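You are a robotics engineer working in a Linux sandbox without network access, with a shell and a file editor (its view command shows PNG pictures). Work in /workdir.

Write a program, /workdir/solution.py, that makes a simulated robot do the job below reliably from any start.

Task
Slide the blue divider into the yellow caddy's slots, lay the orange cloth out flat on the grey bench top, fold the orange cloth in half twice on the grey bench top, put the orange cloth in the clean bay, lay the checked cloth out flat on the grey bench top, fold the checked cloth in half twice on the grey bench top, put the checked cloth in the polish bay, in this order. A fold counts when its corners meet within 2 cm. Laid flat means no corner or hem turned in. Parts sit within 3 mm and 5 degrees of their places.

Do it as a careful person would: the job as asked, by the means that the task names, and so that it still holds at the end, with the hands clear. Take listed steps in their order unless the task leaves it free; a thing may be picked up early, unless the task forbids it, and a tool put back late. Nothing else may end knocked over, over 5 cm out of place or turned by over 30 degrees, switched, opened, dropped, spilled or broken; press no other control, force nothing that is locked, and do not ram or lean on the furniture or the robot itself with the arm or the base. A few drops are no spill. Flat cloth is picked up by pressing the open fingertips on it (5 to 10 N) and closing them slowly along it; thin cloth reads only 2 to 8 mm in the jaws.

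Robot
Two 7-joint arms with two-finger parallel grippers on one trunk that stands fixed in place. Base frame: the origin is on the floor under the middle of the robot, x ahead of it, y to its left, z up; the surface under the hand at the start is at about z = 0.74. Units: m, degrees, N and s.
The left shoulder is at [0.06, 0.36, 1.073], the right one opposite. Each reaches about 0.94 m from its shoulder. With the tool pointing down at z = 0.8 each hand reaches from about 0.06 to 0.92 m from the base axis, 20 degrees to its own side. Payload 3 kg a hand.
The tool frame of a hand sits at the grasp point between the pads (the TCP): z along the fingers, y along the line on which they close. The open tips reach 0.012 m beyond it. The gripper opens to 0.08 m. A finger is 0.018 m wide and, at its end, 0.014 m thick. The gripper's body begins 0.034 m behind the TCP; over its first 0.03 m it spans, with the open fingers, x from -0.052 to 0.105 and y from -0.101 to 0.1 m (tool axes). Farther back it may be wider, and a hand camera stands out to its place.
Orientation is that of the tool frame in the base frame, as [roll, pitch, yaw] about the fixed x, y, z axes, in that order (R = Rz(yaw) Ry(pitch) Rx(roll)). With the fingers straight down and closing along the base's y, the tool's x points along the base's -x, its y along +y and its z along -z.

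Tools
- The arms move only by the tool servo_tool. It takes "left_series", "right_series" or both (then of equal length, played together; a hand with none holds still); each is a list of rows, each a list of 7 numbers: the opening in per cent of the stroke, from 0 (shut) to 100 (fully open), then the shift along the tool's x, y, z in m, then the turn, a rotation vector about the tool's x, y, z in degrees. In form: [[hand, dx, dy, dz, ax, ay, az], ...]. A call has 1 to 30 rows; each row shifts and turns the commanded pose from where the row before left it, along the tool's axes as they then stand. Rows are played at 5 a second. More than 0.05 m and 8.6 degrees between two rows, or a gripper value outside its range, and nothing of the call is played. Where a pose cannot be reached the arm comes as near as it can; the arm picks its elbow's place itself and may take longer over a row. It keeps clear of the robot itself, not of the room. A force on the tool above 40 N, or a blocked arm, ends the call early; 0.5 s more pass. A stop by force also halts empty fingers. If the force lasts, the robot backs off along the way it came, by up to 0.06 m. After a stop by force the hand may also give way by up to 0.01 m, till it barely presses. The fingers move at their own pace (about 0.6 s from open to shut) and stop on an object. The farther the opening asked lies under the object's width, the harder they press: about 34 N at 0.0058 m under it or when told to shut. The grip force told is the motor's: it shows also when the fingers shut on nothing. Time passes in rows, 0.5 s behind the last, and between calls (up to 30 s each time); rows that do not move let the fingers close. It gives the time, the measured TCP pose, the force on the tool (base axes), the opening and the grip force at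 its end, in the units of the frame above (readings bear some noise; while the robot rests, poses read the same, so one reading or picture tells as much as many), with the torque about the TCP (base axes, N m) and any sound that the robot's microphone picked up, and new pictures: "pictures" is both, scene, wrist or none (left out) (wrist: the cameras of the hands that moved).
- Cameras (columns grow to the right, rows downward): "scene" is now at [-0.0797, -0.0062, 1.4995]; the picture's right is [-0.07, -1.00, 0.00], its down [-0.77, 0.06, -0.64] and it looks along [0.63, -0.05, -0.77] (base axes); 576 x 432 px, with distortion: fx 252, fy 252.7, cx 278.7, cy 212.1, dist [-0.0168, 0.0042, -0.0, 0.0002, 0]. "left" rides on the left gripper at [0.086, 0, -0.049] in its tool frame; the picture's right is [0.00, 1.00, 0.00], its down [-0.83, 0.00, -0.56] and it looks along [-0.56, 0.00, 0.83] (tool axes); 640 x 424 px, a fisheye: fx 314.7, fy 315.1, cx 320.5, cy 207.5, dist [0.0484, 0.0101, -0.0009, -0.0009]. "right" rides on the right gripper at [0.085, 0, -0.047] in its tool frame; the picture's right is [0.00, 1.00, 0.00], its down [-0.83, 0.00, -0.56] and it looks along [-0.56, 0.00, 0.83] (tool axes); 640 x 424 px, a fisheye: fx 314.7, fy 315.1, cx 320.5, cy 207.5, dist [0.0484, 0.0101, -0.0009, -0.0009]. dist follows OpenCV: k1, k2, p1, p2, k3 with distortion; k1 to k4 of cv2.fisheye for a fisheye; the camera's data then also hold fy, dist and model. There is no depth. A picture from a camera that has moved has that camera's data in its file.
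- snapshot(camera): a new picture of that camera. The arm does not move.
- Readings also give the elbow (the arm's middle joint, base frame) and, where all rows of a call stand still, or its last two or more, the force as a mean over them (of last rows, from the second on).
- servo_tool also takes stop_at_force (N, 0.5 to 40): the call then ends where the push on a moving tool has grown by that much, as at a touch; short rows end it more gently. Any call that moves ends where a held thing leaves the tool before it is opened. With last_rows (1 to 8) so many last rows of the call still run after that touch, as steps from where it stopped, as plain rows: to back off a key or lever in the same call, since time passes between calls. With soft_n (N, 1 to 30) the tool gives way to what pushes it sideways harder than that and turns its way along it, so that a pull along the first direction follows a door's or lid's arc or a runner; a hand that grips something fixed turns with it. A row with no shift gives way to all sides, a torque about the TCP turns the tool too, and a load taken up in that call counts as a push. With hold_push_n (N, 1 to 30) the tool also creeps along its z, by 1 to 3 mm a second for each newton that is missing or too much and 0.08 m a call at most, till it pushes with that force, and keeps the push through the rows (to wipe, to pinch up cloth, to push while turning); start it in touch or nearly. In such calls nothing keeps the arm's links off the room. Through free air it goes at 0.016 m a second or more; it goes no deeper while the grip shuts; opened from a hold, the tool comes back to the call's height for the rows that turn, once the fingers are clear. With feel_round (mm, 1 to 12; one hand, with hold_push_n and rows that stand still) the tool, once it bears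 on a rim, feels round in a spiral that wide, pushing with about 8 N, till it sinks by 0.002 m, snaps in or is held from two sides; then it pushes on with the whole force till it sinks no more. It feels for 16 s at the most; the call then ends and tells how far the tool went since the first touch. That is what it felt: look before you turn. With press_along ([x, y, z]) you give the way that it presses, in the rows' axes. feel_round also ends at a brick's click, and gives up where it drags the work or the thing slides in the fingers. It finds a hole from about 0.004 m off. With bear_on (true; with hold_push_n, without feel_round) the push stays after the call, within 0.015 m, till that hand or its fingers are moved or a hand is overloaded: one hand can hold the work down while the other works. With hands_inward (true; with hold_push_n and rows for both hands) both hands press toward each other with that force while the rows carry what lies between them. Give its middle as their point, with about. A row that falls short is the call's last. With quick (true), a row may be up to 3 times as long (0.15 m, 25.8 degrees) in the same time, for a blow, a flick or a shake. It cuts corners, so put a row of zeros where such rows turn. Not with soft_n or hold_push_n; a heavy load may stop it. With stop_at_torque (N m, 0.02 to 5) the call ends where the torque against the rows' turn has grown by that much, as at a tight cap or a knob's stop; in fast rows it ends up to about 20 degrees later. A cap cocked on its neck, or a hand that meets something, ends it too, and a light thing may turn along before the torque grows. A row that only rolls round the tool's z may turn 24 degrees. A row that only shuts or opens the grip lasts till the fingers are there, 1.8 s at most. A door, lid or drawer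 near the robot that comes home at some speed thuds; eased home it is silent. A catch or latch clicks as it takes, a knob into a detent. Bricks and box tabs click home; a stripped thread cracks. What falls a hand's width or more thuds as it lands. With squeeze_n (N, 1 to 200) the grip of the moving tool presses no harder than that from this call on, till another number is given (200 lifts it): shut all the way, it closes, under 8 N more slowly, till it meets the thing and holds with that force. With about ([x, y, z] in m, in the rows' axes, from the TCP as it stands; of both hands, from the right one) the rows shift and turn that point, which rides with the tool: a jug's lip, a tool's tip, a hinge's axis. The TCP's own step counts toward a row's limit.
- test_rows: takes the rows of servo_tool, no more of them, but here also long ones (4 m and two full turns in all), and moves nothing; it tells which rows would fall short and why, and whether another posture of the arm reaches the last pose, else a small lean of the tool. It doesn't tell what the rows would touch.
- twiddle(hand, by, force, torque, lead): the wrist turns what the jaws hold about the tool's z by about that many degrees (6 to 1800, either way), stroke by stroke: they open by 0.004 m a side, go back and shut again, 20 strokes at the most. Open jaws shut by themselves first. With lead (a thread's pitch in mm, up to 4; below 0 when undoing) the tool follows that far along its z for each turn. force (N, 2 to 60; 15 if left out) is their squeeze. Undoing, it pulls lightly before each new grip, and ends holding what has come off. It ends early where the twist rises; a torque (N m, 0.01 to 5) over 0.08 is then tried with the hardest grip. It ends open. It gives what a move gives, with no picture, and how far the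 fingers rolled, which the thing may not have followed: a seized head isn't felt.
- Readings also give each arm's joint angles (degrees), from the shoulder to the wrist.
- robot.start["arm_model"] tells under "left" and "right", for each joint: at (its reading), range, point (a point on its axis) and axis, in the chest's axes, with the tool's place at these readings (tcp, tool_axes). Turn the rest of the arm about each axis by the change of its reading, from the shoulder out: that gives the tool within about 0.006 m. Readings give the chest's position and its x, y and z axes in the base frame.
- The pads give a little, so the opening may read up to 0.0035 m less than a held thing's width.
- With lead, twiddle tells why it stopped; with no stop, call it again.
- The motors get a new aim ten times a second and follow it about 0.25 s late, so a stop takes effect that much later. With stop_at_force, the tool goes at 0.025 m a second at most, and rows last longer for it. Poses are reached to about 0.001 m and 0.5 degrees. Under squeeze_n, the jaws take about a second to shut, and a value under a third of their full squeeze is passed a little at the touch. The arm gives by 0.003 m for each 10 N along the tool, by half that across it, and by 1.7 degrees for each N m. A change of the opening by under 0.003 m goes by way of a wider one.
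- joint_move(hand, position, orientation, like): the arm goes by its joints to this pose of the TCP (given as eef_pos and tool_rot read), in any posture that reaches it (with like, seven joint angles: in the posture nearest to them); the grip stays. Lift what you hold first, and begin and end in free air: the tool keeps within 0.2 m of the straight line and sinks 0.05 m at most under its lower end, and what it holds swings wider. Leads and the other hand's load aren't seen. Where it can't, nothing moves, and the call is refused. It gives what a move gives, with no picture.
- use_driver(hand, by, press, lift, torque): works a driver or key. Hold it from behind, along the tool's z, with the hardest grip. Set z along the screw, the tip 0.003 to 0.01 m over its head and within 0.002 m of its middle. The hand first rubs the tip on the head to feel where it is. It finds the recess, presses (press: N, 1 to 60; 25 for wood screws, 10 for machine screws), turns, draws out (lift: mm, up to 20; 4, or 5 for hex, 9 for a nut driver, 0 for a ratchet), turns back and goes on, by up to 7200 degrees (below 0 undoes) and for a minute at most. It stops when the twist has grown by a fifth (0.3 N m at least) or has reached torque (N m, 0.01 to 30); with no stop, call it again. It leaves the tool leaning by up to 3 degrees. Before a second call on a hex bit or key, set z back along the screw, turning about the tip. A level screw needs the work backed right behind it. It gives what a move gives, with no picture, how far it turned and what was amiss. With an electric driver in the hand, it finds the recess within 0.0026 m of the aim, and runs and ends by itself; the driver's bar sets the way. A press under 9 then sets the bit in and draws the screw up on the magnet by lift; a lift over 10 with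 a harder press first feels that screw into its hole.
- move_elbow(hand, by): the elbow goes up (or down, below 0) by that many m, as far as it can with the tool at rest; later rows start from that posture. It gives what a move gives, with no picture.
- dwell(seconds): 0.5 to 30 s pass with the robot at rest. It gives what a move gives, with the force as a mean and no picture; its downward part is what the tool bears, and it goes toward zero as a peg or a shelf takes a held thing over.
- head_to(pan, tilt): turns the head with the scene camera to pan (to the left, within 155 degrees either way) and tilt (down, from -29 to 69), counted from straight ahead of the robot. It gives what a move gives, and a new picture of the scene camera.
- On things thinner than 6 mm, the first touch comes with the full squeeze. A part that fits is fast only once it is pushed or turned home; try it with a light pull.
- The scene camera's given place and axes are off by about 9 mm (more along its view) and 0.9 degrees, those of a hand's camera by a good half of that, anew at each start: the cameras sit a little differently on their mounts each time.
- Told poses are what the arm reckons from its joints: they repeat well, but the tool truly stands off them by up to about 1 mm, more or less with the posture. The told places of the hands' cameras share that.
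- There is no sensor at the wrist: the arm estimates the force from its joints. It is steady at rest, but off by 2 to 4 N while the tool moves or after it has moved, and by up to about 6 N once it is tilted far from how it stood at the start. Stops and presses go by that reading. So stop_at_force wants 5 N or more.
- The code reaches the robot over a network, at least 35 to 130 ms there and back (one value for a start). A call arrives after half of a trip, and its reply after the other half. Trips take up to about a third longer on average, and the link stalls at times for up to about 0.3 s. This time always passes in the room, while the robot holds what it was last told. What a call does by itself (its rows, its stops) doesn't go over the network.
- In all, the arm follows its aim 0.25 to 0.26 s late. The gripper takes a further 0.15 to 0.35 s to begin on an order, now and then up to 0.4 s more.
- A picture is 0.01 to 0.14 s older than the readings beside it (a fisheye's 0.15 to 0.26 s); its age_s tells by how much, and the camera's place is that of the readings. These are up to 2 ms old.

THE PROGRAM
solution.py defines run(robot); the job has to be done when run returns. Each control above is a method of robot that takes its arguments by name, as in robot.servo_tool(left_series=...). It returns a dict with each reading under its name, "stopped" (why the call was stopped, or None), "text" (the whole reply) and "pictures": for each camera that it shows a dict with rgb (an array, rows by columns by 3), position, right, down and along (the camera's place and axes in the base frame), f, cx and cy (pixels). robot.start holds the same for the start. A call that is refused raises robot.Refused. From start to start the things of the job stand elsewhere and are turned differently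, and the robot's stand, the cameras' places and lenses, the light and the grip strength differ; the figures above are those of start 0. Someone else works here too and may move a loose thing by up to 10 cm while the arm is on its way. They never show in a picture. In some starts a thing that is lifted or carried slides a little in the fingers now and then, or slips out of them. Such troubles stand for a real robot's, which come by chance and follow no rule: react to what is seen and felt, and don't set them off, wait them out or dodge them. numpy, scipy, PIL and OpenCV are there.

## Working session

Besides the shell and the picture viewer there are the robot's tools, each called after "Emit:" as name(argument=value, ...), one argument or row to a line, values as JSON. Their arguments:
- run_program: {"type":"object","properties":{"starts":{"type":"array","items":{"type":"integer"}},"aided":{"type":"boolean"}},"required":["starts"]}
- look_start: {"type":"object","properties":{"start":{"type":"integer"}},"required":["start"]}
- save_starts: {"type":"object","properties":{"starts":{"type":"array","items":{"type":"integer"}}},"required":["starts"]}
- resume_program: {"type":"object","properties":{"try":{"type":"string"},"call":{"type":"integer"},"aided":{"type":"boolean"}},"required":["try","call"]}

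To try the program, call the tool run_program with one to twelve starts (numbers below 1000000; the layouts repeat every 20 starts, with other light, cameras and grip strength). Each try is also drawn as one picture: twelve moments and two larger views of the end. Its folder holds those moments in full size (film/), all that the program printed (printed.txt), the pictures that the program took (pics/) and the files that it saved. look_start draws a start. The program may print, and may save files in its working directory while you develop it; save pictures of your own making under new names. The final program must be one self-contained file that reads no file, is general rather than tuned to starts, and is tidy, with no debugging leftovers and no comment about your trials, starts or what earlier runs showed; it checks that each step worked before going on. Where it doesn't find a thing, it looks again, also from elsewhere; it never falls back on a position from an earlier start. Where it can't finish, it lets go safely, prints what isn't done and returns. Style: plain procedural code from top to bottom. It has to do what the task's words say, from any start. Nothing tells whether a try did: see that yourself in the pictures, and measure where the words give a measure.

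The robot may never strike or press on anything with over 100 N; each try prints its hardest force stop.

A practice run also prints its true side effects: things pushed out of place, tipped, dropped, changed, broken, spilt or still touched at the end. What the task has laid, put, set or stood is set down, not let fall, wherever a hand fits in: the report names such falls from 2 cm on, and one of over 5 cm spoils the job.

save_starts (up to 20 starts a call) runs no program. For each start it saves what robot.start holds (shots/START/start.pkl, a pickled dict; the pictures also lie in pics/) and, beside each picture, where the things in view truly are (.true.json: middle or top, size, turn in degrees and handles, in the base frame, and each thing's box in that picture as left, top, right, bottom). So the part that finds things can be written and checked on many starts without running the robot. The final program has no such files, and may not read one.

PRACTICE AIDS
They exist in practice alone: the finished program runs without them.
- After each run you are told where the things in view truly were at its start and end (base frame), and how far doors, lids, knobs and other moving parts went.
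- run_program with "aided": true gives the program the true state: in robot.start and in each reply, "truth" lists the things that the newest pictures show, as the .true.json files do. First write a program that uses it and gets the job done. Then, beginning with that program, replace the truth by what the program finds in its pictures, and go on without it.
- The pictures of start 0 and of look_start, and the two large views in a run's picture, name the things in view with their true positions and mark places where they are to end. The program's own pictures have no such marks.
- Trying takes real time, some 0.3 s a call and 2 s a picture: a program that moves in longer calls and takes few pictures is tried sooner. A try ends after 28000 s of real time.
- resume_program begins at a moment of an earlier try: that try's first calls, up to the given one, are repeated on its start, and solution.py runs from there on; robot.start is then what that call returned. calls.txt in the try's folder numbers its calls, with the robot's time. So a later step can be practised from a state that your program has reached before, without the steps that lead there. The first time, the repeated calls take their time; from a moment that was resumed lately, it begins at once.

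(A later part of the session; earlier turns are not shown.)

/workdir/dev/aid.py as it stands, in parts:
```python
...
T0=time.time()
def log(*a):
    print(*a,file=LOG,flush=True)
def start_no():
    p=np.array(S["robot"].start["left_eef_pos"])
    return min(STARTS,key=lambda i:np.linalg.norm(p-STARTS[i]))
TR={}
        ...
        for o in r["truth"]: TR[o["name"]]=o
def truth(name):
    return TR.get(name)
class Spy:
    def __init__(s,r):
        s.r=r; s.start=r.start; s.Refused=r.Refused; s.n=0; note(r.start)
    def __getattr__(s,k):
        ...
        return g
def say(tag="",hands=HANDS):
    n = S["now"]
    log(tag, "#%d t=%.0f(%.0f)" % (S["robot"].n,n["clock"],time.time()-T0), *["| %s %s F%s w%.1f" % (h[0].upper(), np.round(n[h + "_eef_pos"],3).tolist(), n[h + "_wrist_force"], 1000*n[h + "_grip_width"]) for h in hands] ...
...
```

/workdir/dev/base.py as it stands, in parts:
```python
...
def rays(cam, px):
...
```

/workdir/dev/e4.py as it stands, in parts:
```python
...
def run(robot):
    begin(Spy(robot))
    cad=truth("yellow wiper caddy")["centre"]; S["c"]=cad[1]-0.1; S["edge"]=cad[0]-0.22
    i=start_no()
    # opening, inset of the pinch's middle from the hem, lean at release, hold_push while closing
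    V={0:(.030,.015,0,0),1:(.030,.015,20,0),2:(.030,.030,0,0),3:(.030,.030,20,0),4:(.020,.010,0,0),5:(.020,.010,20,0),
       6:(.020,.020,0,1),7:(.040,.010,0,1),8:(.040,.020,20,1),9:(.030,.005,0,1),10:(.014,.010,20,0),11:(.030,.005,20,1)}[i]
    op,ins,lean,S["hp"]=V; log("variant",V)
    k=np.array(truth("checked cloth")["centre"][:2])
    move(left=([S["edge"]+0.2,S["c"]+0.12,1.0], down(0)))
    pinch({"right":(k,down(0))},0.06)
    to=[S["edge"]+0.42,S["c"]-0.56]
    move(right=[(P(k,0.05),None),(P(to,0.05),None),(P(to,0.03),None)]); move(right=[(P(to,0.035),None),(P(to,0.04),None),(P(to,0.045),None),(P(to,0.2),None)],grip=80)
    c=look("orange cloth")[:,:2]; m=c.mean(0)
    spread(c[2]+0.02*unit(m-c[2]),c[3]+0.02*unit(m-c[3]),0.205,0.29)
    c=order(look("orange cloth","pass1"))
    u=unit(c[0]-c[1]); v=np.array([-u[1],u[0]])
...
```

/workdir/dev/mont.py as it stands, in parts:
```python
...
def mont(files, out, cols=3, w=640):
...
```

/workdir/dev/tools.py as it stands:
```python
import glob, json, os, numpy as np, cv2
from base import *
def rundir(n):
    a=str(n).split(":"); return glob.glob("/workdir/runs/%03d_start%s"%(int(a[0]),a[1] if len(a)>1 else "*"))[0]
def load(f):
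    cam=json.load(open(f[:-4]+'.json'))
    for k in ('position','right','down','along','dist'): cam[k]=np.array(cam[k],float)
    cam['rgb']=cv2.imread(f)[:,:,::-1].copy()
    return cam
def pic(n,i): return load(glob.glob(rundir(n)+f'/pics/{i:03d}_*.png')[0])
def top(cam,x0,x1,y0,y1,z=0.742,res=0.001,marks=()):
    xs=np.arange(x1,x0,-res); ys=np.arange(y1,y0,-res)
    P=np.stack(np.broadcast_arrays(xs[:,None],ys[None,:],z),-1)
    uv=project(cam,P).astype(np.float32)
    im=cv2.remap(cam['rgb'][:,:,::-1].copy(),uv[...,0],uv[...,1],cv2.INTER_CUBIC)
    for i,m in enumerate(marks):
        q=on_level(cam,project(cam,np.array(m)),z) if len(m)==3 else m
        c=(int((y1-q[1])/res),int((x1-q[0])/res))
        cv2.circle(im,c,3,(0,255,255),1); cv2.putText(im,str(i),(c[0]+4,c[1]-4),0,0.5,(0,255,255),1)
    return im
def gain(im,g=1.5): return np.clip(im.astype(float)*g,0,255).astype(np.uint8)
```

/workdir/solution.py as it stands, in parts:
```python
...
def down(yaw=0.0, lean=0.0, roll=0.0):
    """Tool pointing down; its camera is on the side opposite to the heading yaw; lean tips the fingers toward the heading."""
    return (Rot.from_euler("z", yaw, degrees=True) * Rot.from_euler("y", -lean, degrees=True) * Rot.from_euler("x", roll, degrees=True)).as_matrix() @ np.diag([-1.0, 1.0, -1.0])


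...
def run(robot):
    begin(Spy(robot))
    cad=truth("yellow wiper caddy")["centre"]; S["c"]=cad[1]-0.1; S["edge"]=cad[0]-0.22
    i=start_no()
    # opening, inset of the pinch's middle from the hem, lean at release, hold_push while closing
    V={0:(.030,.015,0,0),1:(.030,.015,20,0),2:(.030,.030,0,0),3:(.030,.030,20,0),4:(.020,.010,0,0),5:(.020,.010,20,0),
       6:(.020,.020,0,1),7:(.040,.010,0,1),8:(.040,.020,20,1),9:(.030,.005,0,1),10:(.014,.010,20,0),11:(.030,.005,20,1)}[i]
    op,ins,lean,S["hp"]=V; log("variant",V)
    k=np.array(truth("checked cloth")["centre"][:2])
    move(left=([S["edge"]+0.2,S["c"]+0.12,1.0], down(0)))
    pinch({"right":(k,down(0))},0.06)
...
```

```bash
cd /workdir; for i in 1 4 6 9; do echo == $i; sed -n '5,16p' runs/005_start$i/log.txt | cut -c1-170; done; grep -c STOP runs/005_start*/log.txt | tr '\n' ' '; tail -qn1 runs/005_start*/log.txt | cut -c1-22 | tr '\n' ' '; ls runs/005_start0/film; W=480 C=4 python3 dev/mont.py 5:0 'film/*'
```

```text
== 1
touch #12 t=29(127) | L [0.533, -0.194, 0.785] F[0.8, 1.1, -0.4] w40.0 | R [0.574, -0.335, 0.784] F[0.0, 0.4, 1.6] w40.0
pinch #13 t=32(132) | L [0.533, -0.194, 0.785] F[1.5, 0.4, 0.2] w0.0 | R [0.574, -0.335, 0.784] F[-0.4, 1.0, 2.0] w0.0
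hang #14 t=32(135) | L [0.533, -0.194, 0.786] F[1.0, -0.2, -0.8] w0.0 | R [0.572, -0.335, 0.817] F[2.5, 1.3, 1.3] w0.0
laid #15 t=38(142) | L [0.414, 0.02, 0.759] F[1.0, 0.6, 0.8] w0.0 | R [0.414, -0.185, 0.759] F[1.4, -0.2, 1.5] w0.0
    pass1 ora [[489, -289, 741], [450, -206, 741], [538, -183, 741], [585, -351, 741]] open 0.3 top 0.791 sides [92, 91, 174, 114]
touch #21 t=54(175) | L [0.524, -0.206, 0.756] F[1.0, 2.1, 6.4] w29.7 | R [0.56, -0.338, 0.754] F[1.6, 0.1, 4.2] w30.0
pinch #22 t=62(218) | L [0.524, -0.206, 0.756] F[1.5, 0.7, 6.3] w2.4 | R [0.561, -0.338, 0.754] F[2.3, 1.4, 3.8] w0.0
hang #23 t=63(225) | L [0.522, -0.206, 0.793] F[1.0, -0.1, -1.8] w2.4 | R [0.56, -0.339, 0.817] F[1.0, 1.4, 0.4] w0.0
laid #24 t=68(262) | L [0.414, 0.02, 0.759] F[1.0, -0.6, 0.6] w2.4 | R [0.415, -0.194, 0.759] F[-0.6, 0.0, 1.7] w0.0
    pass2 ora [[586, -86, 742], [542, 33, 741], [409, 47, 752], [647, 25, 741]] open 0.31 top 0.78 sides [127, 134, 239, 127]
touch #30 t=82(301) | L [0.627, 0.032, 0.755] F[8.6, 5.5, 3.8] w29.7 | R [0.594, -0.065, 0.756] F[-7.2, -4.8, 5.8] w29.7
pinch #31 t=86(338) | L [0.627, 0.032, 0.755] F[6.9, 6.3, 4.7] w0.0 | R [0.595, -0.065, 0.755] F[-5.0, -3.8, 5.5] w0.0
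== 4
touch #12 t=22(95) | L [0.484, -0.193, 0.844] F[0.5, 0.7, -1.5] w40.0 | R [0.526, -0.362, 0.848] F[-1.6, 1.7, -0.7] w40.0
pinch #13 t=24(97) | L [0.484, -0.193, 0.844] F[0.1, 0.0, -2.3] w0.0 | R [0.526, -0.362, 0.848] F[-2.1, 1.5, -1.0] w0.0
hang #14 t=25(100) | L [0.484, -0.194, 0.844] F[0.6, 0.3, -2.2] w0.0 | R [0.524, -0.374, 0.849] F[-2.8, 2.4, -1.4] w0.0
laid #15 t=31(108) | L [0.366, -0.029, 0.759] F[1.3, -2.6, -2.8] w0.0 | R [0.365, -0.235, 0.759] F[-0.6, 0.3, -1.1] w0.0
    pass1 ora [[439, -339, 741], [400, -256, 741], [488, -233, 741], [535, -401, 741]] open 0.3 top 0.792 sides [92, 91, 174, 114]
touch #21 t=46(141) | L [0.473, -0.25, 0.756] F[1.4, -1.8, 0.7] w30.1 | R [0.512, -0.389, 0.754] F[-2.9, -0.8, 8.1] w29.8
pinch #22 t=54(177) | L [0.473, -0.25, 0.756] F[-0.1, -1.5, -0.6] w2.6 | R [0.513, -0.389, 0.754] F[-2.0, -0.8, 7.6] w3.2
hang #23 t=56(189) | L [0.473, -0.251, 0.774] F[-0.8, -1.3, -1.8] w1.9 | R [0.51, -0.389, 0.782] F[-3.8, -0.7, -1.2] w2.6
laid #24 t=62(230) | L [0.364, -0.03, 0.758] F[-1.1, -1.2, -1.0] w1.9 | R [0.365, -0.244, 0.758] F[-1.0, 0.7, -1.1] w2.6
    pass2 ora [[568, -273, 741], [537, 2, 742], [395, -2, 749], [396, -257, 759]] open 0.65 top 0.774 sides [277, 142, 255, 174]
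touch #30 t=75(261) | L [0.529, -0.018, 0.754] F[-4.2, 1.6, 7.4] w20.2 | R [0.557, -0.255, 0.754] F[-5.2, -1.2, 7.3] w20.2
   STOP call 31 stopped in row 4 (left hand): the held thing left the tool; the commanded pose is now the measured one
== 6
touch #12 t=26(108) | L [0.483, -0.193, 0.775] F[-0.2, -0.1, 1.0] w40.1 | R [0.524, -0.334, 0.756] F[0.0, -1.0, 1.3] w39.8
pinch #13 t=36(161) | L [0.483, -0.193, 0.754] F[-2.2, -0.5, 7.0] w6.5 | R [0.523, -0.335, 0.754] F[-0.6, -0.3, 4.6] w2.6
hang #14 t=37(172) | L [0.483, -0.194, 0.758] F[-0.2, -2.4, -0.2] w2.9 | R [0.522, -0.334, 0.784] F[-0.3, -1.4, 0.9] w2.6
laid #15 t=44(216) | L [0.365, 0.02, 0.759] F[-0.1, 0.7, 1.0] w2.9 | R [0.365, -0.186, 0.758] F[1.9, 0.2, 2.2] w2.4
    pass1 ora [[511, -212, 741], [562, -1, 742], [394, 31, 741], [371, -205, 741]] open 0.54 top 0.782 sides [217, 171, 237, 140]
touch #21 t=56(250) | L [0.539, -0.014, 0.754] F[0.7, 0.8, 4.9] w30.5 | R [0.496, -0.189, 0.756] F[-0.8, -1.8, 1.5] w30.2
pinch #22 t=60(272) | L [0.539, -0.014, 0.753] F[-1.4, -0.3, 6.5] w0.0 | R [0.497, -0.189, 0.754] F[-0.5, -0.5, 7.3] w0.0
hang #23 t=63(283) | L [0.724, 0.021, 1.058] F[-1.2, -0.2, 0.6] w0.0 | R [0.726, -0.196, 1.059] F[0.6, -1.3, 1.3] w0.0
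laid #24 t=67(293) | L [0.366, 0.019, 0.758] F[-0.4, -0.8, 0.6] w0.0 | R [0.365, -0.195, 0.759] F[1.3, -0.7, 2.1] w0.0
    pass2 ora [[515, -210, 741], [566, -8, 742], [406, 28, 741], [337, -199, 741]] open 0.57 top 0.771 sides [208, 164, 237, 178]
touch #30 t=80(327) | L [0.542, -0.021, 0.754] F[-2.6, 1.0, 6.4] w20.4 | R [0.5, -0.187, 0.757] F[-0.1, -0.5, 3.1] w19.9
pinch #31 t=84(354) | L [0.542, -0.021, 0.754] F[-3.1, 0.1, 6.9] w0.0 | R [0.501, -0.187, 0.756] F[-1.3, -1.8, 5.9] w0.0
== 9
touch #12 t=23(95) | L [0.484, -0.192, 0.846] F[-0.7, 0.7, -0.7] w40.0 | R [0.526, -0.363, 0.849] F[0.0, 1.3, 0.0] w39.8
pinch #13 t=26(98) | L [0.484, -0.192, 0.836] F[-0.6, -0.5, -0.1] w0.0 | R [0.526, -0.364, 0.837] F[-0.1, -0.1, 0.3] w0.0
hang #14 t=27(101) | L [0.484, -0.2, 0.838] F[-0.4, 0.1, 0.3] w0.0 | R [0.525, -0.375, 0.846] F[0.2, 0.5, -1.0] w0.0
laid #15 t=33(108) | L [0.364, -0.03, 0.758] F[-0.7, -0.9, -0.2] w0.0 | R [0.365, -0.235, 0.758] F[0.7, -0.1, -0.5] w0.0
    pass1 ora [[439, -339, 741], [400, -256, 741], [488, -233, 741], [535, -401, 741]] open 0.3 top 0.792 sides [92, 91, 174, 114]
touch #21 t=49(142) | L [0.473, -0.252, 0.754] F[-0.5, 0.2, 2.1] w29.9 | R [0.511, -0.389, 0.753] F[-1.3, 0.2, 7.2] w29.9
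pinch #22 t=58(194) | L [0.474, -0.253, 0.754] F[-0.3, 1.4, 7.2] w2.2 | R [0.512, -0.389, 0.753] F[0.2, -0.7, 6.8] w1.8
hang #23 t=60(209) | L [0.474, -0.253, 0.754] F[-0.7, 1.9, 7.9] w2.2 | R [0.51, -0.389, 0.783] F[0.1, -0.4, -0.9] w1.8
laid #24 t=67(257) | L [0.364, -0.029, 0.757] F[0.5, -0.1, 2.4] w2.2 | R [0.366, -0.244, 0.758] F[-0.4, 0.5, 0.1] w1.4
    pass2 ora [[563, -281, 741], [546, -4, 741], [395, -1, 743], [397, -256, 745]] open 0.65 top 0.774 sides [278, 151, 255, 168]
touch #30 t=80(285) | L [0.541, -0.022, 0.754] F[-2.1, 1.6, 6.3] w30.4 | R [0.558, -0.263, 0.755] F[-2.4, 0.5, 9.5] w30.8
   STOP call 31 stopped in row 3 (left hand): the held thing left the tool; the commanded pose is now the measured one
runs/005_start0/log.txt:5 runs/005_start1/log.txt:0 runs/005_start10/log.txt:1 runs/005_start11/log.txt:1 runs/005_start2/log.txt:2 runs/005_start3/log.txt:0 runs/005_start4/log.txt:1 runs/005_start5/log.txt:2 runs/005_start6/log.txt:0 runs/005_start7/log.txt:4 runs/005_start8/log.txt:2 runs/005_start9/log.txt:1 end #44 t=104(312) | L end #44 t=109(446) | L end #44 t=110(440) | L end #44 t=109(463) | L end #44 t=108(362) | L end #44 t=102(392) | L end #44 t=102(362) | L end #44 t=120(476) | L end #44 t=110(457) | L end #44 t=106(451) | L end #44 t=106(395) | L end #44 t=109(385) | L 00_0s.png
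01_5s.png
02_19s.png
03_26s.png
04_40s.png
05_48s.png
06_61s.png
07_68s.png
08_81s.png
09_87s.png
10_99s.png
11_104s.png
12
```

View /workdir/view/m.png

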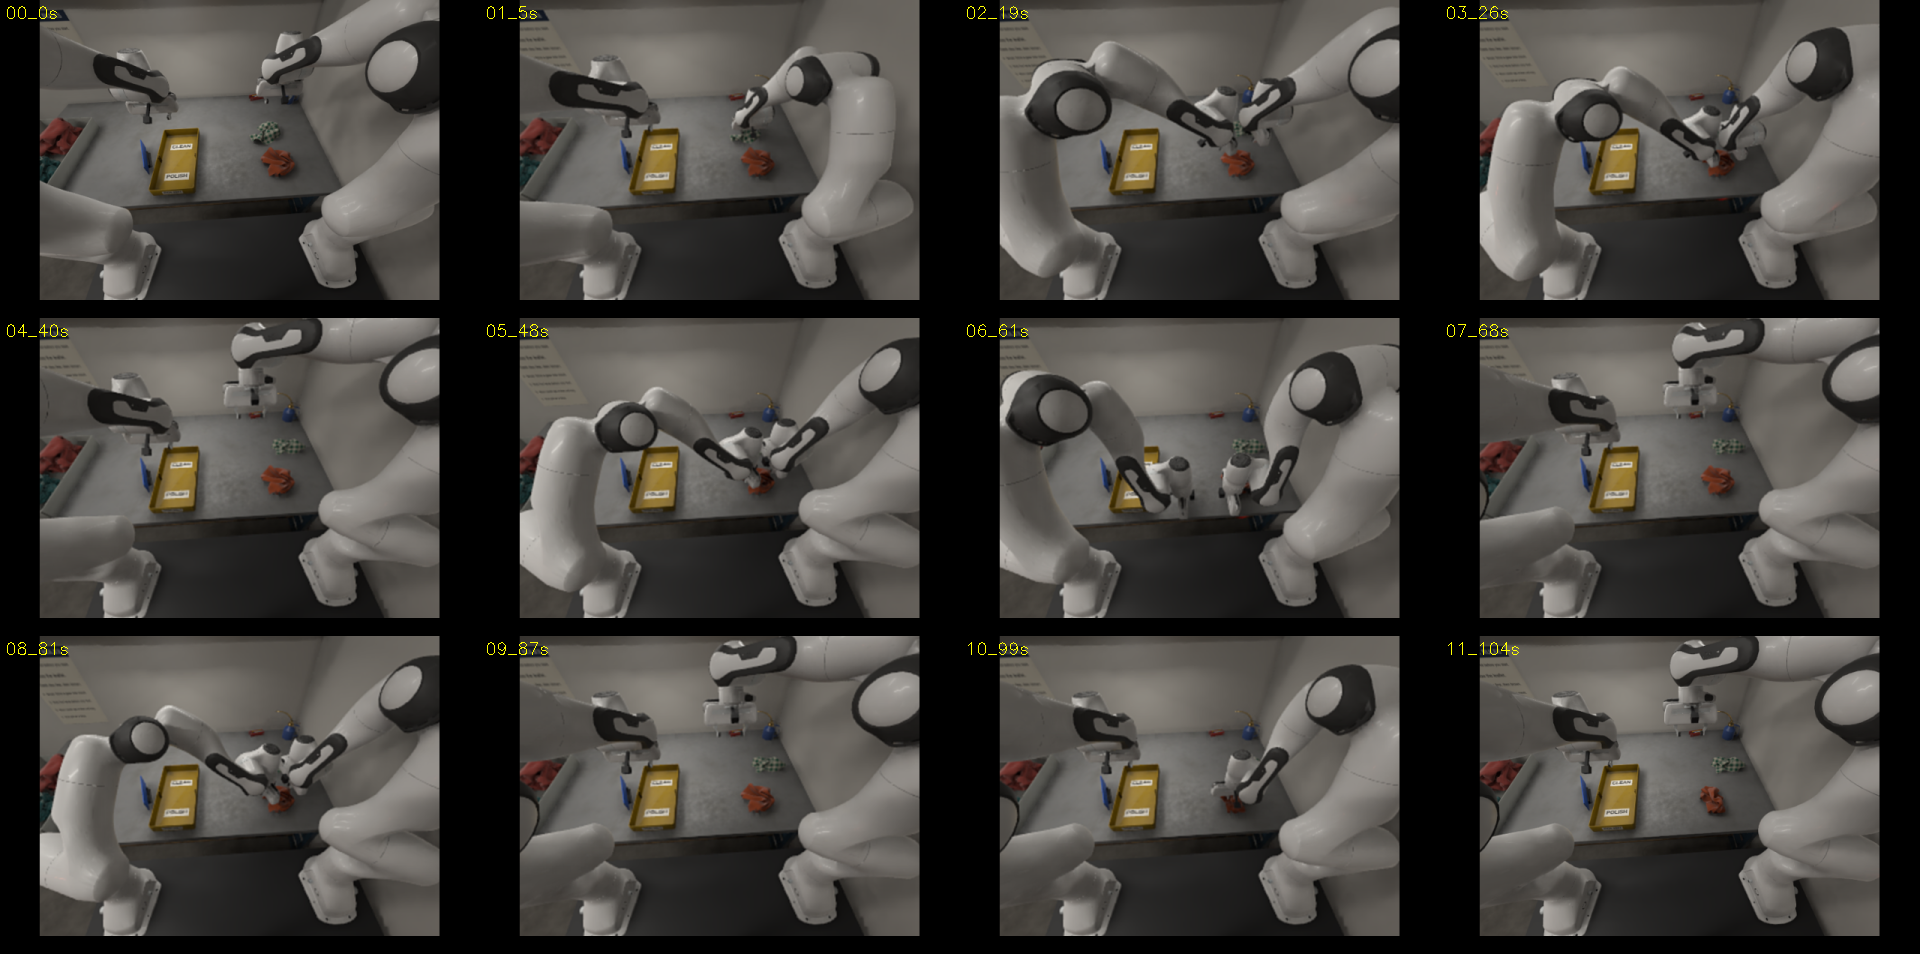

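```bash
cd /workdir
cd dev && cat > vis.py <<'EOF'
from scipy.optimize import least_squares

BENCH = 0.74
CADDY = np.array([0.38, 0.20, 0.055])
FLOOR = BENCH + 0.004
DIVIDER = np.array([0.19, 0.004, 0.068])


def tones(cam):
    """The picture as floats, balanced so that the bench is neutral and about 1."""
    rgb = cv2.GaussianBlur(cam["rgb"].astype(np.float32), (0, 0), 0.7)
    flat = rgb[::4, ::4].reshape(-1, 3)
    hue = flat / flat.sum(1, keepdims=True).clip(1)
    grey = flat[(np.abs(hue - 1 / 3).max(1) < 0.12) & (flat.mean(1) > 30)]
    return rgb / np.median(grey, axis=0)


def share(t, weights):
    return t @ np.array(weights, np.float32) / (t.mean(2) + 0.05)


def blobs(mask, least):
    count, labels, stats, _ = cv2.connectedComponentsWithStats(mask.astype(np.uint8))
    order = sorted(range(1, count), key=lambda i: -stats[i, cv2.CC_STAT_AREA])
    return [labels == i for i in order if stats[i, cv2.CC_STAT_AREA] >= least]


def outline(mask):
    found, _ = cv2.findContours(mask.astype(np.uint8), cv2.RETR_EXTERNAL, cv2.CHAIN_APPROX_NONE)
    return max(found, key=len)[:, 0].astype(float)


def filled(mask):
    return cv2.fillPoly(np.zeros(mask.shape, np.uint8), [outline(mask).astype(np.int32)], 1) > 0


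def sample(image, px):
    px = px.astype(np.float32)
    return cv2.remap(image, px[..., 0], px[..., 1], cv2.INTER_LINEAR, borderMode=cv2.BORDER_REPLICATE)


def edge_points(mask, value, count=160):
    """Points on the mask's rim, moved to where the value falls most steeply outward."""
    rim = outline(mask)
    along = np.roll(rim, -3, 0) - np.roll(rim, 3, 0)
    out = np.stack([-along[:, 1], along[:, 0]], 1) / np.linalg.norm(along, axis=1, keepdims=True).clip(1e-6)
    keep = (rim.min(1) > 3) & (rim[:, 0] < mask.shape[1] - 4) & (rim[:, 1] < mask.shape[0] - 4)
    pick = np.flatnonzero(keep)[::max(1, keep.sum() // count)]
    offsets = np.arange(-3, 3.01, 0.25)
    fall = -np.diff(sample(value, rim[pick, None] + offsets[:, None] * out[pick, None]), axis=1)
    fall = (fall - 0.4 * fall.max(1, keepdims=True)).clip(0) + 1e-9
    return rim[pick] + (fall @ (offsets[1:] - 0.125) / fall.sum(1))[:, None] * out[pick]


def box(centre, R, size):
    signs = np.array([[a, b, c] for a in (-1, 1) for b in (-1, 1) for c in (-1, 1)])
    return centre + (signs * size / 2) @ R.T


def spin(yaw):
    return Rot.from_euler("z", yaw, degrees=True).as_matrix()


def misfit(eye, sights, corners):
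    """The angle by which each line of sight passes outside the convex body with these corners."""
    d = corners - eye
    ahead = d.mean(0) / np.linalg.norm(d.mean(0))
    side = np.cross(ahead, [0.6, 0.8, 0.0])
    flat = np.stack([d @ side, d @ np.cross(ahead, side)], 1) / (d @ ahead)[:, None]
    ring = d[cv2.convexHull(flat.astype(np.float32), returnPoints=False)[:, 0]]
    normals = np.cross(ring, np.roll(ring, -1, 0))
    normals /= np.linalg.norm(normals, axis=1, keepdims=True) * -np.sign(normals @ ahead)[:, None]
    return (sights @ normals.T).max(1)
EOF
cat > t_cal.py <<'EOF'
from tools import *
exec(open('vis.py').read())
import sys
CAD={0:(0.475,0.25),10:(0.475,0.15),15:(0.575,0.2),17:(0.525,0.2)}
def marks(cam):
    t=tones(cam)
    y=share(t,[0.5,0.5,-1])
    m=(y>0.45)&(t[...,1]>0.6*t[...,0])
    body=blobs(m,500)[0]
    full=filled(body)
    val=t@np.array([0.5,0.5,-1],np.float32)
    labs=[filled(b) for b in blobs(full&~m&(t[...,2]>0.8),150)[:2]]
    return rays(cam,edge_points(full,val)),[rays(cam,edge_points(l,t[...,2].copy(),80)) for l in labs],y,val
for st in CAD:
    d=rundir(f'4:{st}')+'/pics/'
    cams=[load(d+f) for f in ['001_left.png','002_left.png','003_left.png','004_left.png']]
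    data=[marks(c) for c in cams]
    def model(x):
        R=spin(x[8]); c=np.array([x[6]/1000+CAD[st][0],x[7]/1000+CAD[st][1],0])
        body=box(c+[0,0,BENCH+CADDY[2]/2],R,CADDY+[x[9]/1000,x[10]/1000,0])
        labs=[box(c+R@[s*(0.095+x[11]/1000)+x[14]/1000,x[15]/1000,FLOOR+x[16]/1000],R,np.array([0.036+x[12]/1000,0.12+x[13]/1000,0])) for s in (-1,1)]
        return body,labs
    def res(x):
        body,labs=model(x); out=[]
        for cam,(rb,rl,_,_) in zip(cams,data):
            A=np.stack([cam['right'],cam['down'],cam['along']],1)
            eye=cam['position']+A@x[:3]/1000; T=Rot.from_rotvec(A@np.radians(x[3:6])).as_matrix()
            out.append(misfit(eye,rb@T.T,body)*315)
            for r in rl:
                q=eye+r.mean(0)*(FLOOR-eye[2])/r.mean(0)[2]
                lab=min(labs,key=lambda l:np.linalg.norm(l.mean(0)-q))
                out.append(misfit(eye,r@T.T,lab)*315)
        return np.concatenate(out+[x[:3]/10,x[3:6]])
    x=np.zeros(17)
    for s in (5,0.5): x=least_squares(res,x,loss='cauchy',f_scale=s,diff_step=None,x_scale='jac').x
    r=res(x); print(st,np.round(x,2),'med',np.median(np.abs(r)).round(2),[len(d[1]) for d in data])
cv2.imwrite('../view/t.png',np.hstack([np.clip(data[1][2]*150,0,255),np.clip(data[1][3]*150+50,0,255)]).astype(np.uint8))
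EOF
time python3 t_cal.py
```

```text
0 [ 4.09  1.03  1.87  0.3   0.47 -1.3   0.49 -0.01  0.92 -4.34 -2.57 -0.68
  4.06 -0.53 -0.22 -0.21  0.63] med 0.15 [2, 2, 2, 2]
10 [ 4.08  3.3   1.7   0.26  0.58 -3.11 -0.18 -0.99  2.72  0.46  0.06  0.11
  4.33  0.39  0.09 -0.01  1.34] med 0.18 [2, 2, 2, 2]
15 [ 4.75  6.46 -6.61  0.22  0.02 -0.06  0.21  0.43  0.27  0.24 -0.19  0.74
  4.99  1.38 -0.16 -0.19 -0.91] med 0.18 [2, 2, 2, 2]
17 [-5.99 -1.23 -2.96  0.64  0.88 -2.44 -0.41 -0.63  2.36 -0.36 -0.67 -0.08
  4.35  0.26  0.27 -0.13  1.  ] med 0.17 [2, 2, 2, 2]
real	0m5.485s
user	0m9.444s
sys	0m0.158s
```

```bash
cd /workdir/dev && cat > t_cal.py <<'EOF'
from tools import *
exec(open('vis.py').read())
import sys
CAD={0:(0.475,0.25),10:(0.475,0.15),15:(0.575,0.2),17:(0.525,0.2)}
def marks(cam):
    t=tones(cam)
    y=share(t,[0.5,0.5,-1])
    m=(y>0.45)&(t[...,1]>0.6*t[...,0])
    body=blobs(m,500)[0]
    full=filled(body)
    val=t@np.array([0.5,0.5,-1],np.float32)
    labs=[filled(b) for b in blobs(full&~m&(t[...,2]>0.8),150)[:2]]
    return rays(cam,edge_points(full,val)),[rays(cam,edge_points(l,t[...,2].copy(),80)) for l in labs],y,val
for files in (['000_left','001_left','002_left','004_left','006_left'],['001_left','002_left','006_left'],['000_left','001_left','002_left']):
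  for st in CAD:
    d=rundir(f'4:{st}')+'/pics/'
    cams=[load(d+f+'.png') for f in files if os.path.exists(d+f+'.png')]
    data=[marks(c) for c in cams]
    def model(x):
        R=spin(x[8]); c=np.array([x[6]/1000+CAD[st][0],x[7]/1000+CAD[st][1],0])
        body=box(c+[0,0,BENCH+CADDY[2]/2],R,CADDY)
        labs=[box(c+R@[s*(0.095),0,FLOOR+0.0005],R,np.array([0.04,0.12,0])) for s in (-1,1)]
        return body,labs
    def res(x):
        body,labs=model(x); out=[]
        for cam,(rb,rl,_,_) in zip(cams,data):
            A=np.stack([cam['right'],cam['down'],cam['along']],1)
            eye=cam['position']+A@x[:3]/1000; T=Rot.from_rotvec(A@np.radians(x[3:6])).as_matrix()
            out.append(misfit(eye,rb@T.T,body)*315)
            for r in rl:
                q=eye+r.mean(0)*(FLOOR-eye[2])/r.mean(0)[2]
                lab=min(labs,key=lambda l:np.linalg.norm(l.mean(0)-q))
                out.append(misfit(eye,r@T.T,lab)*315)
        return np.concatenate(out+[x[:3]/10,x[3:6]])
    x=np.zeros(9)
    for s in (5,0.7): x=least_squares(res,x,loss='cauchy',f_scale=s).x
    r=res(x); print(st,np.round(x,2),'med',np.median(np.abs(r)).round(2),[len(d[1]) for d in data])
  print()
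EOF
OMP_NUM_THREADS=1 python3 t_cal.py
```

```text
0 [ 3.66  0.24 -1.3   0.04  0.38 -0.17  0.06 -0.02 -0.19] med 0.28 [1, 2, 2, 2, 1]
10 [ 3.34 -0.08  1.61 -0.43  0.28 -0.53 -0.47 -0.92  0.1 ] med 0.31 [1, 2, 2, 2, 1]
15 [ 5.74  4.72 -6.73 -0.09 -0.2   0.2   0.08  0.47 -0.01] med 0.34 [2, 2, 2, 2, 1]
17 [-5.7  -3.49 -3.76  0.21  0.53 -0.26 -0.59 -0.63  0.12] med 0.31 [1, 2, 2, 2, 2]

0 [ 9.21  8.28  0.65  1.15 -1.07  1.4  -2.04 -2.13 -1.81] med 0.39 [2, 2, 1]
10 [ 7.11 16.1   5.4   2.01 -1.7   2.56 -5.76 -4.11 -2.9 ] med 0.48 [2, 2, 1]
15 [10.62  8.4  -5.03  0.43 -1.09  0.65 -0.18 -0.69 -0.53] med 0.4 [2, 2, 1]
17 [-5.42 -2.7  -3.52  0.38  0.29  0.09 -1.61 -0.91 -0.16] med 0.23 [2, 2, 2]

0 [ 4.2   0.58 -1.48  0.14  0.27 -0.26 -0.31  0.04 -0.14] med 0.19 [1, 2, 2]
10 [ 5.86 -1.16  1.53 -0.44 -0.34 -0.48 -1.67 -0.08 -0.02] med 0.31 [1, 2, 2]
15 [ 3.11  5.9  -6.42  0.12  0.21  0.11 -0.18  0.45  0.16] med 0.3 [2, 2, 2]
17 [-6.08 -2.33 -3.78  0.45  0.45 -0.07 -1.42 -0.84 -0.  ] med 0.27 [1, 2, 2]
```

```bash
cd /workdir/dev && cat > t_col.py <<'EOF'
from tools import *
exec(open('vis.py').read())
import pickle
rows=[]
for i in [0,3,7,9,12,13,15,17]:
    cam=pickle.load(open(f'../shots/{i}/start.pkl','rb'))['pictures']['right']
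    tr={o['name']:o for o in json.load(open(f'../shots/{i}/pics/000_scene.true.json'))['things']}
    k=tr['checked cloth']['centre']
    v=top(cam,k[0]-0.13,k[0]+0.13,k[1]-0.13,k[1]+0.13,z=0.755,res=0.0012)[:,:,::-1].astype(np.float32)
    b=cv2.GaussianBlur(v,(0,0),1.2)
    ref=np.median(np.vstack([b[:,:15].reshape(-1,3),b[:,-15:].reshape(-1,3)]),0)
    t=b/ref; L=t.mean(2)
    yb=((t[...,0]+t[...,1])/2-t[...,2])/L; gb=(t[...,1]-t[...,2])/L; gr=(t[...,1]-t[...,0])/L
    g=lambda a,s:np.repeat(np.clip(a*s+60,0,255)[...,None],3,2)
    rows.append(np.vstack([v[:,:,::-1]*1.5,g(gb,1000),g(gr,1000)]))
    print(i,ref.round(),'gb noise',gb[:,:15].std().round(4))
cv2.imwrite('../view/t.png',np.hstack(rows).clip(0,255).astype(np.uint8))
EOF
python3 t_col.py
```

```text
0 [101.  98.  96.] gb noise 0.0057
3 [89. 84. 77.] gb noise 0.0046
7 [87. 82. 77.] gb noise 0.0057
9 [94. 95. 96.] gb noise 0.0049
12 [93. 89. 81.] gb noise 0.0108
13 [86. 83. 81.] gb noise 0.0057
15 [85. 84. 83.] gb noise 0.0047
17 [95. 91. 84.] gb noise 0.0039
```

View /workdir/view/t.png

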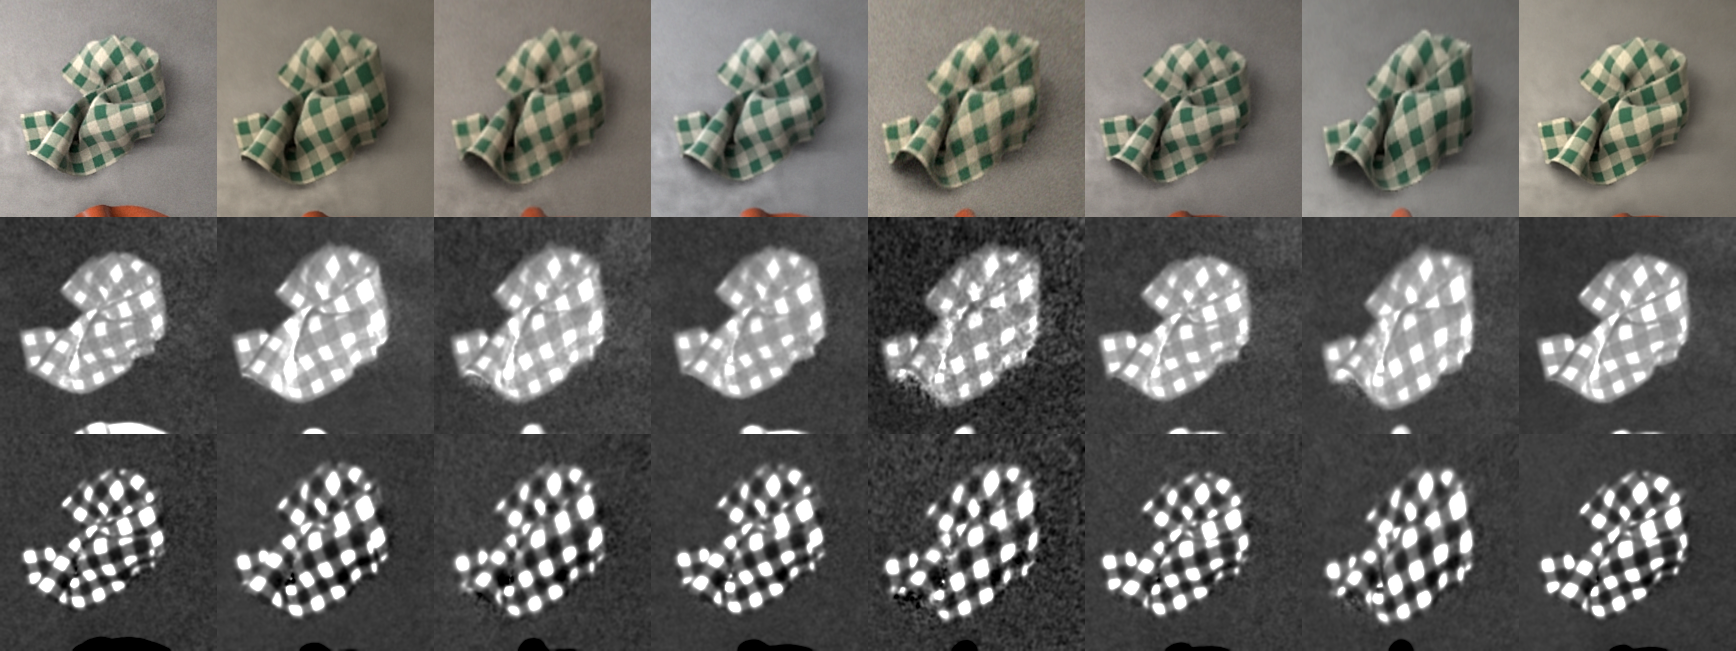

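```bash
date; mkdir -p /workdir/src && cd /workdir/src && cat > 10_motion.py <<'EOF'
import cv2
import numpy as np
from scipy.optimize import least_squares
from scipy.spatial.transform import Rotation

# Measures of the bench, the parts and the hands (m).
BENCH = 0.74
FLOOR = BENCH + 0.004
CADDY = np.array([0.38, 0.20, 0.055])
LABEL = np.array([0.04, 0.12, 0.0])
BAY = 0.095
DIVIDER = np.array([0.19, 0.004, 0.068])
CLOTH = {"orange": 0.28, "checked": 0.28}
TIP = 0.012
STROKE = 0.08
LENS = np.array([0.086, 0.0, -0.049])
SHOULDER = {"left": np.array([0.06, 0.36]), "right": np.array([0.06, -0.36])}
MID_HEADING = {"left": -55.0, "right": 55.0}
HANDS = ("left", "right")

# What is known of the robot and the room during a run.
W = {}


# ---------------------------------------------------------------- moving
# A pose is [x, y, z, heading, lean, roll]. With no lean or roll the fingers point
# down, close across the heading, and the hand's camera looks along the heading.

def unit(v):
    return v / np.linalg.norm(v)


def bearing(v):
    return np.degrees(np.arctan2(v[1], v[0]))


def toward(heading):
    return np.array([np.cos(np.radians(heading)), np.sin(np.radians(heading))])


def wrap(angle, middle, span=360.0):
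    return (angle - middle + span / 2) % span - span / 2 + middle


def spin(heading):
    return Rotation.from_euler("z", heading, degrees=True).as_matrix()


def tool_axes(p):
    return Rotation.from_euler("ZYX", [p[3], -p[4], p[5]], degrees=True).as_matrix() * [-1, 1, -1]


def pose(hand):
    axes = Rotation.from_euler("xyz", W["now"][hand + "_tool_rot"], degrees=True).as_matrix()
    heading, pitch, roll = Rotation.from_matrix(axes * [-1, 1, -1]).as_euler("ZYX", degrees=True)
    return np.array([*W["now"][hand + "_eef_pos"], wrap(heading, MID_HEADING[hand]), -pitch, roll])


def above(xy, height, heading, lean=0.0, roll=0.0):
    """The pose with the fingertips this high over the bench."""
    return np.array([xy[0], xy[1], BENCH + TIP + height, heading, lean, roll])


def lens_at(x, y, z, heading, lean=-24.0):
    """The pose that brings the hand's camera to this place."""
    p = np.array([x, y, z, heading, lean, 0.0])
    p[:3] -= tool_axes(p) @ LENS
    return p


def raised(p, by):
    return p + [0, 0, by, 0, 0, 0]


def play(paths, **options):
    """Plays up to 30 poses a hand, one to a row, with the openings in W["opening"]."""
    for hand, path in paths.items():
        last, rows = pose(hand), []
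        for p in path:
            axes = tool_axes(last)
            turn = Rotation.from_matrix(axes.T @ tool_axes(p)).as_rotvec(degrees=True)
            rows.append([100 * W["opening"][hand] / STROKE, *(axes.T @ (p[:3] - last[:3])).tolist(), *turn.tolist()])
            last = p
        options[hand + "_series"] = rows
    W["now"] = W["robot"].servo_tool(**options)
    return W["now"]["stopped"]


def move(ways, step=0.045, rest=0, **options):
    """Takes each hand through its poses, the hands in step. True if all arrive."""
    ways = {hand: np.atleast_2d(way) for hand, way in ways.items()}
    paths = {hand: [pose(hand)] for hand in ways}
    for i in range(max(len(way) for way in ways.values())):
        legs = {hand: way[min(i, len(way) - 1)] - paths[hand][-1] for hand, way in ways.items()}
        count = max(max(np.linalg.norm(d[:3]) / step, np.abs(d[3:]).sum() / 8.4) for d in legs.values())
        count = max(1, int(np.ceil(count)))
        for hand, d in legs.items():
            paths[hand] += [paths[hand][-1] + d * (k + 1) / count for k in range(count)]
    paths = {hand: path[1:] + path[-1:] * rest for hand, path in paths.items()}
    for first in range(0, len(paths[next(iter(paths))]), 30):
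        part = {hand: path[first:first + 30] for hand, path in paths.items()}
        stopped = play(part, **options)
        off = [np.abs(pose(hand) - path[-1]) for hand, path in part.items()]
        if stopped or max(max(d[:3].max() / 0.008, d[3:].max() / 4) for d in off) > 1:
            if not (stopped and "as much as" in stopped): log("   SHORT", np.round(off, 3).tolist(), W["now"]["text"].split("\n")[-1][:250])  #DEV
            return False
    return True


def grip(hands, opening, rows=1, **options):
    """Sets the opening of these hands, which stand still."""
    for hand in hands:
        W["opening"][hand] = opening
    return play({hand: [pose(hand)] * rows for hand in hands}, **options)


def width(hand):
    return W["now"][hand + "_grip_width"]


def travel(goals, height=0.12, **options):
    """Brings free hands to their goals, the fingertips at least this high on the way."""
    ways, level = {}, BENCH + TIP + height
    for hand, goal in goals.items():
        way = np.atleast_2d(goal)
        start = pose(hand)
        ways[hand] = [raised(start, max(0, level - start[2])), raised(way[0], max(0, level - way[0][2])), *way]
    return move(ways, **options)


def resting(hand):
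    """Where a hand waits, out of the other's way."""
    x, y = W["caddy"][:2]
    return above([x - 0.02, y + 0.10], 0.25, -45) if hand == "left" else above([x - 0.02, y - 0.50], 0.30, 45)


EOF
cat > 20_vision.py <<'EOF'
# ---------------------------------------------------------------- seeing

def photo(camera):
    return W["robot"].snapshot(camera=camera)["pictures"][camera] | {"name": camera}


def placed(picture, mount=None):
    """The camera's place and axes, corrected for how it sits on its mount (mm, degrees)."""
    mount = W["mount"][picture["name"]] if mount is None else mount
    axes = np.stack([picture["right"], picture["down"], picture["along"]], 1)
    return picture["position"] + axes @ mount[:3] / 1000, axes @ Rotation.from_rotvec(mount[3:], degrees=True).as_matrix()


def bend(picture, angle):
    """How far from the picture's middle, in focal lengths, a ray at this angle to the axis shows."""
    k = picture["dist"]
    if picture["model"] == "fisheye":
        return angle * np.polyval([k[3], k[2], k[1], k[0], 1], angle ** 2)
    slope = np.tan(np.minimum(angle, 1.1))
    return slope * np.polyval([k[4], k[1], k[0], 1], slope ** 2)


def project(picture, points):
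    eye, axes = placed(picture)
    d = (points - eye) @ axes
    across = np.linalg.norm(d[..., :2], axis=-1) + 1e-9
    flat = d[..., :2] * (bend(picture, np.arctan2(across, d[..., 2])) / across)[..., None]
    return flat * [picture["f"], picture["fy"]] + [picture["cx"], picture["cy"]]


def sights(picture, pixels):
    """Unit rays through these pixels, in the camera's axes."""
    flat = (pixels - [picture["cx"], picture["cy"]]) / [picture["f"], picture["fy"]]
    radius = np.linalg.norm(flat, axis=-1) + 1e-9
    angles = np.linspace(0, 1.5, 1500)
    angle = np.interp(radius, bend(picture, angles), angles)
    return np.column_stack([flat * (np.sin(angle) / radius)[:, None], np.cos(angle)])


def on_level(picture, rays, z):
    eye, axes = placed(picture)
    d = rays @ axes.T
    return eye[:2] + d[:, :2] * ((z - eye[2]) / np.minimum(d[:, 2], -1e-3))[:, None]


def balanced(rgb):
    """The colours as floats, scaled so that the prevailing grey is 1 in each of them."""
    rgb = cv2.GaussianBlur(rgb.astype(np.float32), (0, 0), 0.7)
    some = rgb[::4, ::4].reshape(-1, 3)
    total = some.sum(1, keepdims=True)
    grey = some[(np.abs(some / total.clip(1) - 1 / 3).max(1) < 0.12) & (total[:, 0] > 90)]
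    return rgb / (np.median(grey, axis=0) if len(grey) else 100.0)


def blobs(mask, least):
    """The connected parts of a mask with at least so many pixels, the largest first."""
    count, labels, stats, _ = cv2.connectedComponentsWithStats(mask.astype(np.uint8))
    areas = stats[:, cv2.CC_STAT_AREA]
    return [labels == i for i in sorted(range(1, count), key=lambda i: -areas[i]) if areas[i] >= least]


def rim_of(mask):
    rims, _ = cv2.findContours(mask.astype(np.uint8), cv2.RETR_EXTERNAL, cv2.CHAIN_APPROX_NONE)
    return max(rims, key=len)[:, 0]


def filled(mask):
    return cv2.fillPoly(np.zeros(mask.shape, np.uint8), [rim_of(mask)], 1) > 0


def grown(mask, by):
    return cv2.dilate(mask.astype(np.uint8), cv2.getStructuringElement(cv2.MORPH_ELLIPSE, (2 * by + 1,) * 2)) > 0


def sample(image, pixels):
    pixels = pixels.astype(np.float32)
    return cv2.remap(np.ascontiguousarray(image, np.float32), pixels[..., 0], pixels[..., 1], cv2.INTER_LINEAR)


def edge_sights(picture, mask, value, count):
    """Rays along the mask's rim, through the places where the value falls most steeply outward."""
    rim = rim_of(mask).astype(float)
    along = np.roll(rim, -3, 0) - np.roll(rim, 3, 0)
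    out = along[:, ::-1] * [-1, 1] / np.linalg.norm(along, axis=1, keepdims=True).clip(1e-6)
    inside = np.flatnonzero(((rim > 4) & (rim < np.array(mask.shape[::-1]) - 5)).all(1))
    pick = inside[::max(1, len(inside) // count)]
    if len(pick) < 10:
        return np.zeros((0, 3))
    offsets = np.arange(-3, 3.01, 0.25)
    fall = -np.diff(sample(value, rim[pick, None] + offsets[:, None] * out[pick, None]), axis=1)
    fall = (fall - 0.4 * fall.max(1, keepdims=True)).clip(0) + 1e-9
    return sights(picture, rim[pick] + (fall @ (offsets[1:] - 0.125) / fall.sum(1))[:, None] * out[pick])


def middle_of(picture, mask, z):
    rows, columns = np.nonzero(mask)
    return on_level(picture, sights(picture, np.column_stack([columns, rows])[::5]), z).mean(0)


def top_view(picture, x_range, y_range, z, cell):
    """The picture laid on a level plane: rows run along x, columns along y. Also where it shows that plane."""
    x, y = np.meshgrid(np.arange(*x_range, cell), np.arange(*y_range, cell), indexing="ij")
    pixels = project(picture, np.stack([x, y, np.full_like(x, z)], -1))
    clear = np.zeros(picture["rgb"].shape[:2], np.float32)
    clear[3:-3, 3:-3] = 1
    if picture["model"] == "fisheye":
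        # The hand's own open fingers and palm.
        for side in (-1, 1):
            finger = np.array([[70, 70], [185, 70], [280, 160], [330, 160], [330, 260], [70, 260]]) * [side, 1]
            cv2.fillPoly(clear, [(finger + [picture["cx"], picture["cy"]]).astype(np.int32)], 0)
        clear[int(picture["cy"]) + 150:] = 0
    return sample(picture["rgb"], pixels), sample(clear, pixels) > 0.99


# ---------------------------------------------------------------- the caddy and the divider in pictures

def caddy_marks(picture):
    """The caddy's outline and its labels, as (picture, part, rays)."""
    tone = balanced(picture["rgb"])
    value = (tone[..., 0] + tone[..., 1]) / 2 - tone[..., 2]
    yellow = (value > 0.45 * (tone.mean(2) + 0.05)) & (tone[..., 1] > 0.6 * tone[..., 0])
    parts = blobs(yellow, 600)
    if not parts:
        return []
    marks = []
    for part in parts[:2]:
        if part.sum() > 0.3 * parts[0].sum():
            whole = filled(part)
            marks.append((picture, "caddy", edge_sights(picture, whole, value, 160)))
            for label in blobs(whole & ~yellow & (tone[..., 2] > 0.8) & (tone[..., 0] > 0.8), 200)[:2]:
                marks.append((picture, "label", edge_sights(picture, filled(label), tone[..., 2], 80)))
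    return [mark for mark in marks if len(mark[2])]


def divider_marks(picture, near, within):
    """The outline of the blue thing that shows within so many metres of a point."""
    tone = balanced(picture["rgb"])
    value = tone[..., 2] - (tone[..., 0] + tone[..., 1]) / 2
    blue = (value > 0.55 * (tone.mean(2) + 0.08)) & (tone[..., 2] > 1.4 * tone[..., 1])
    for part in blobs(blue, 150):
        middle = middle_of(picture, part, near[2])
        if np.linalg.norm(middle - near[:2]) < within and middle[0] > W["front"]:
            rays = edge_sights(picture, filled(part), value, 200)
            return [(picture, "divider", rays)] if len(rays) else []
    return []


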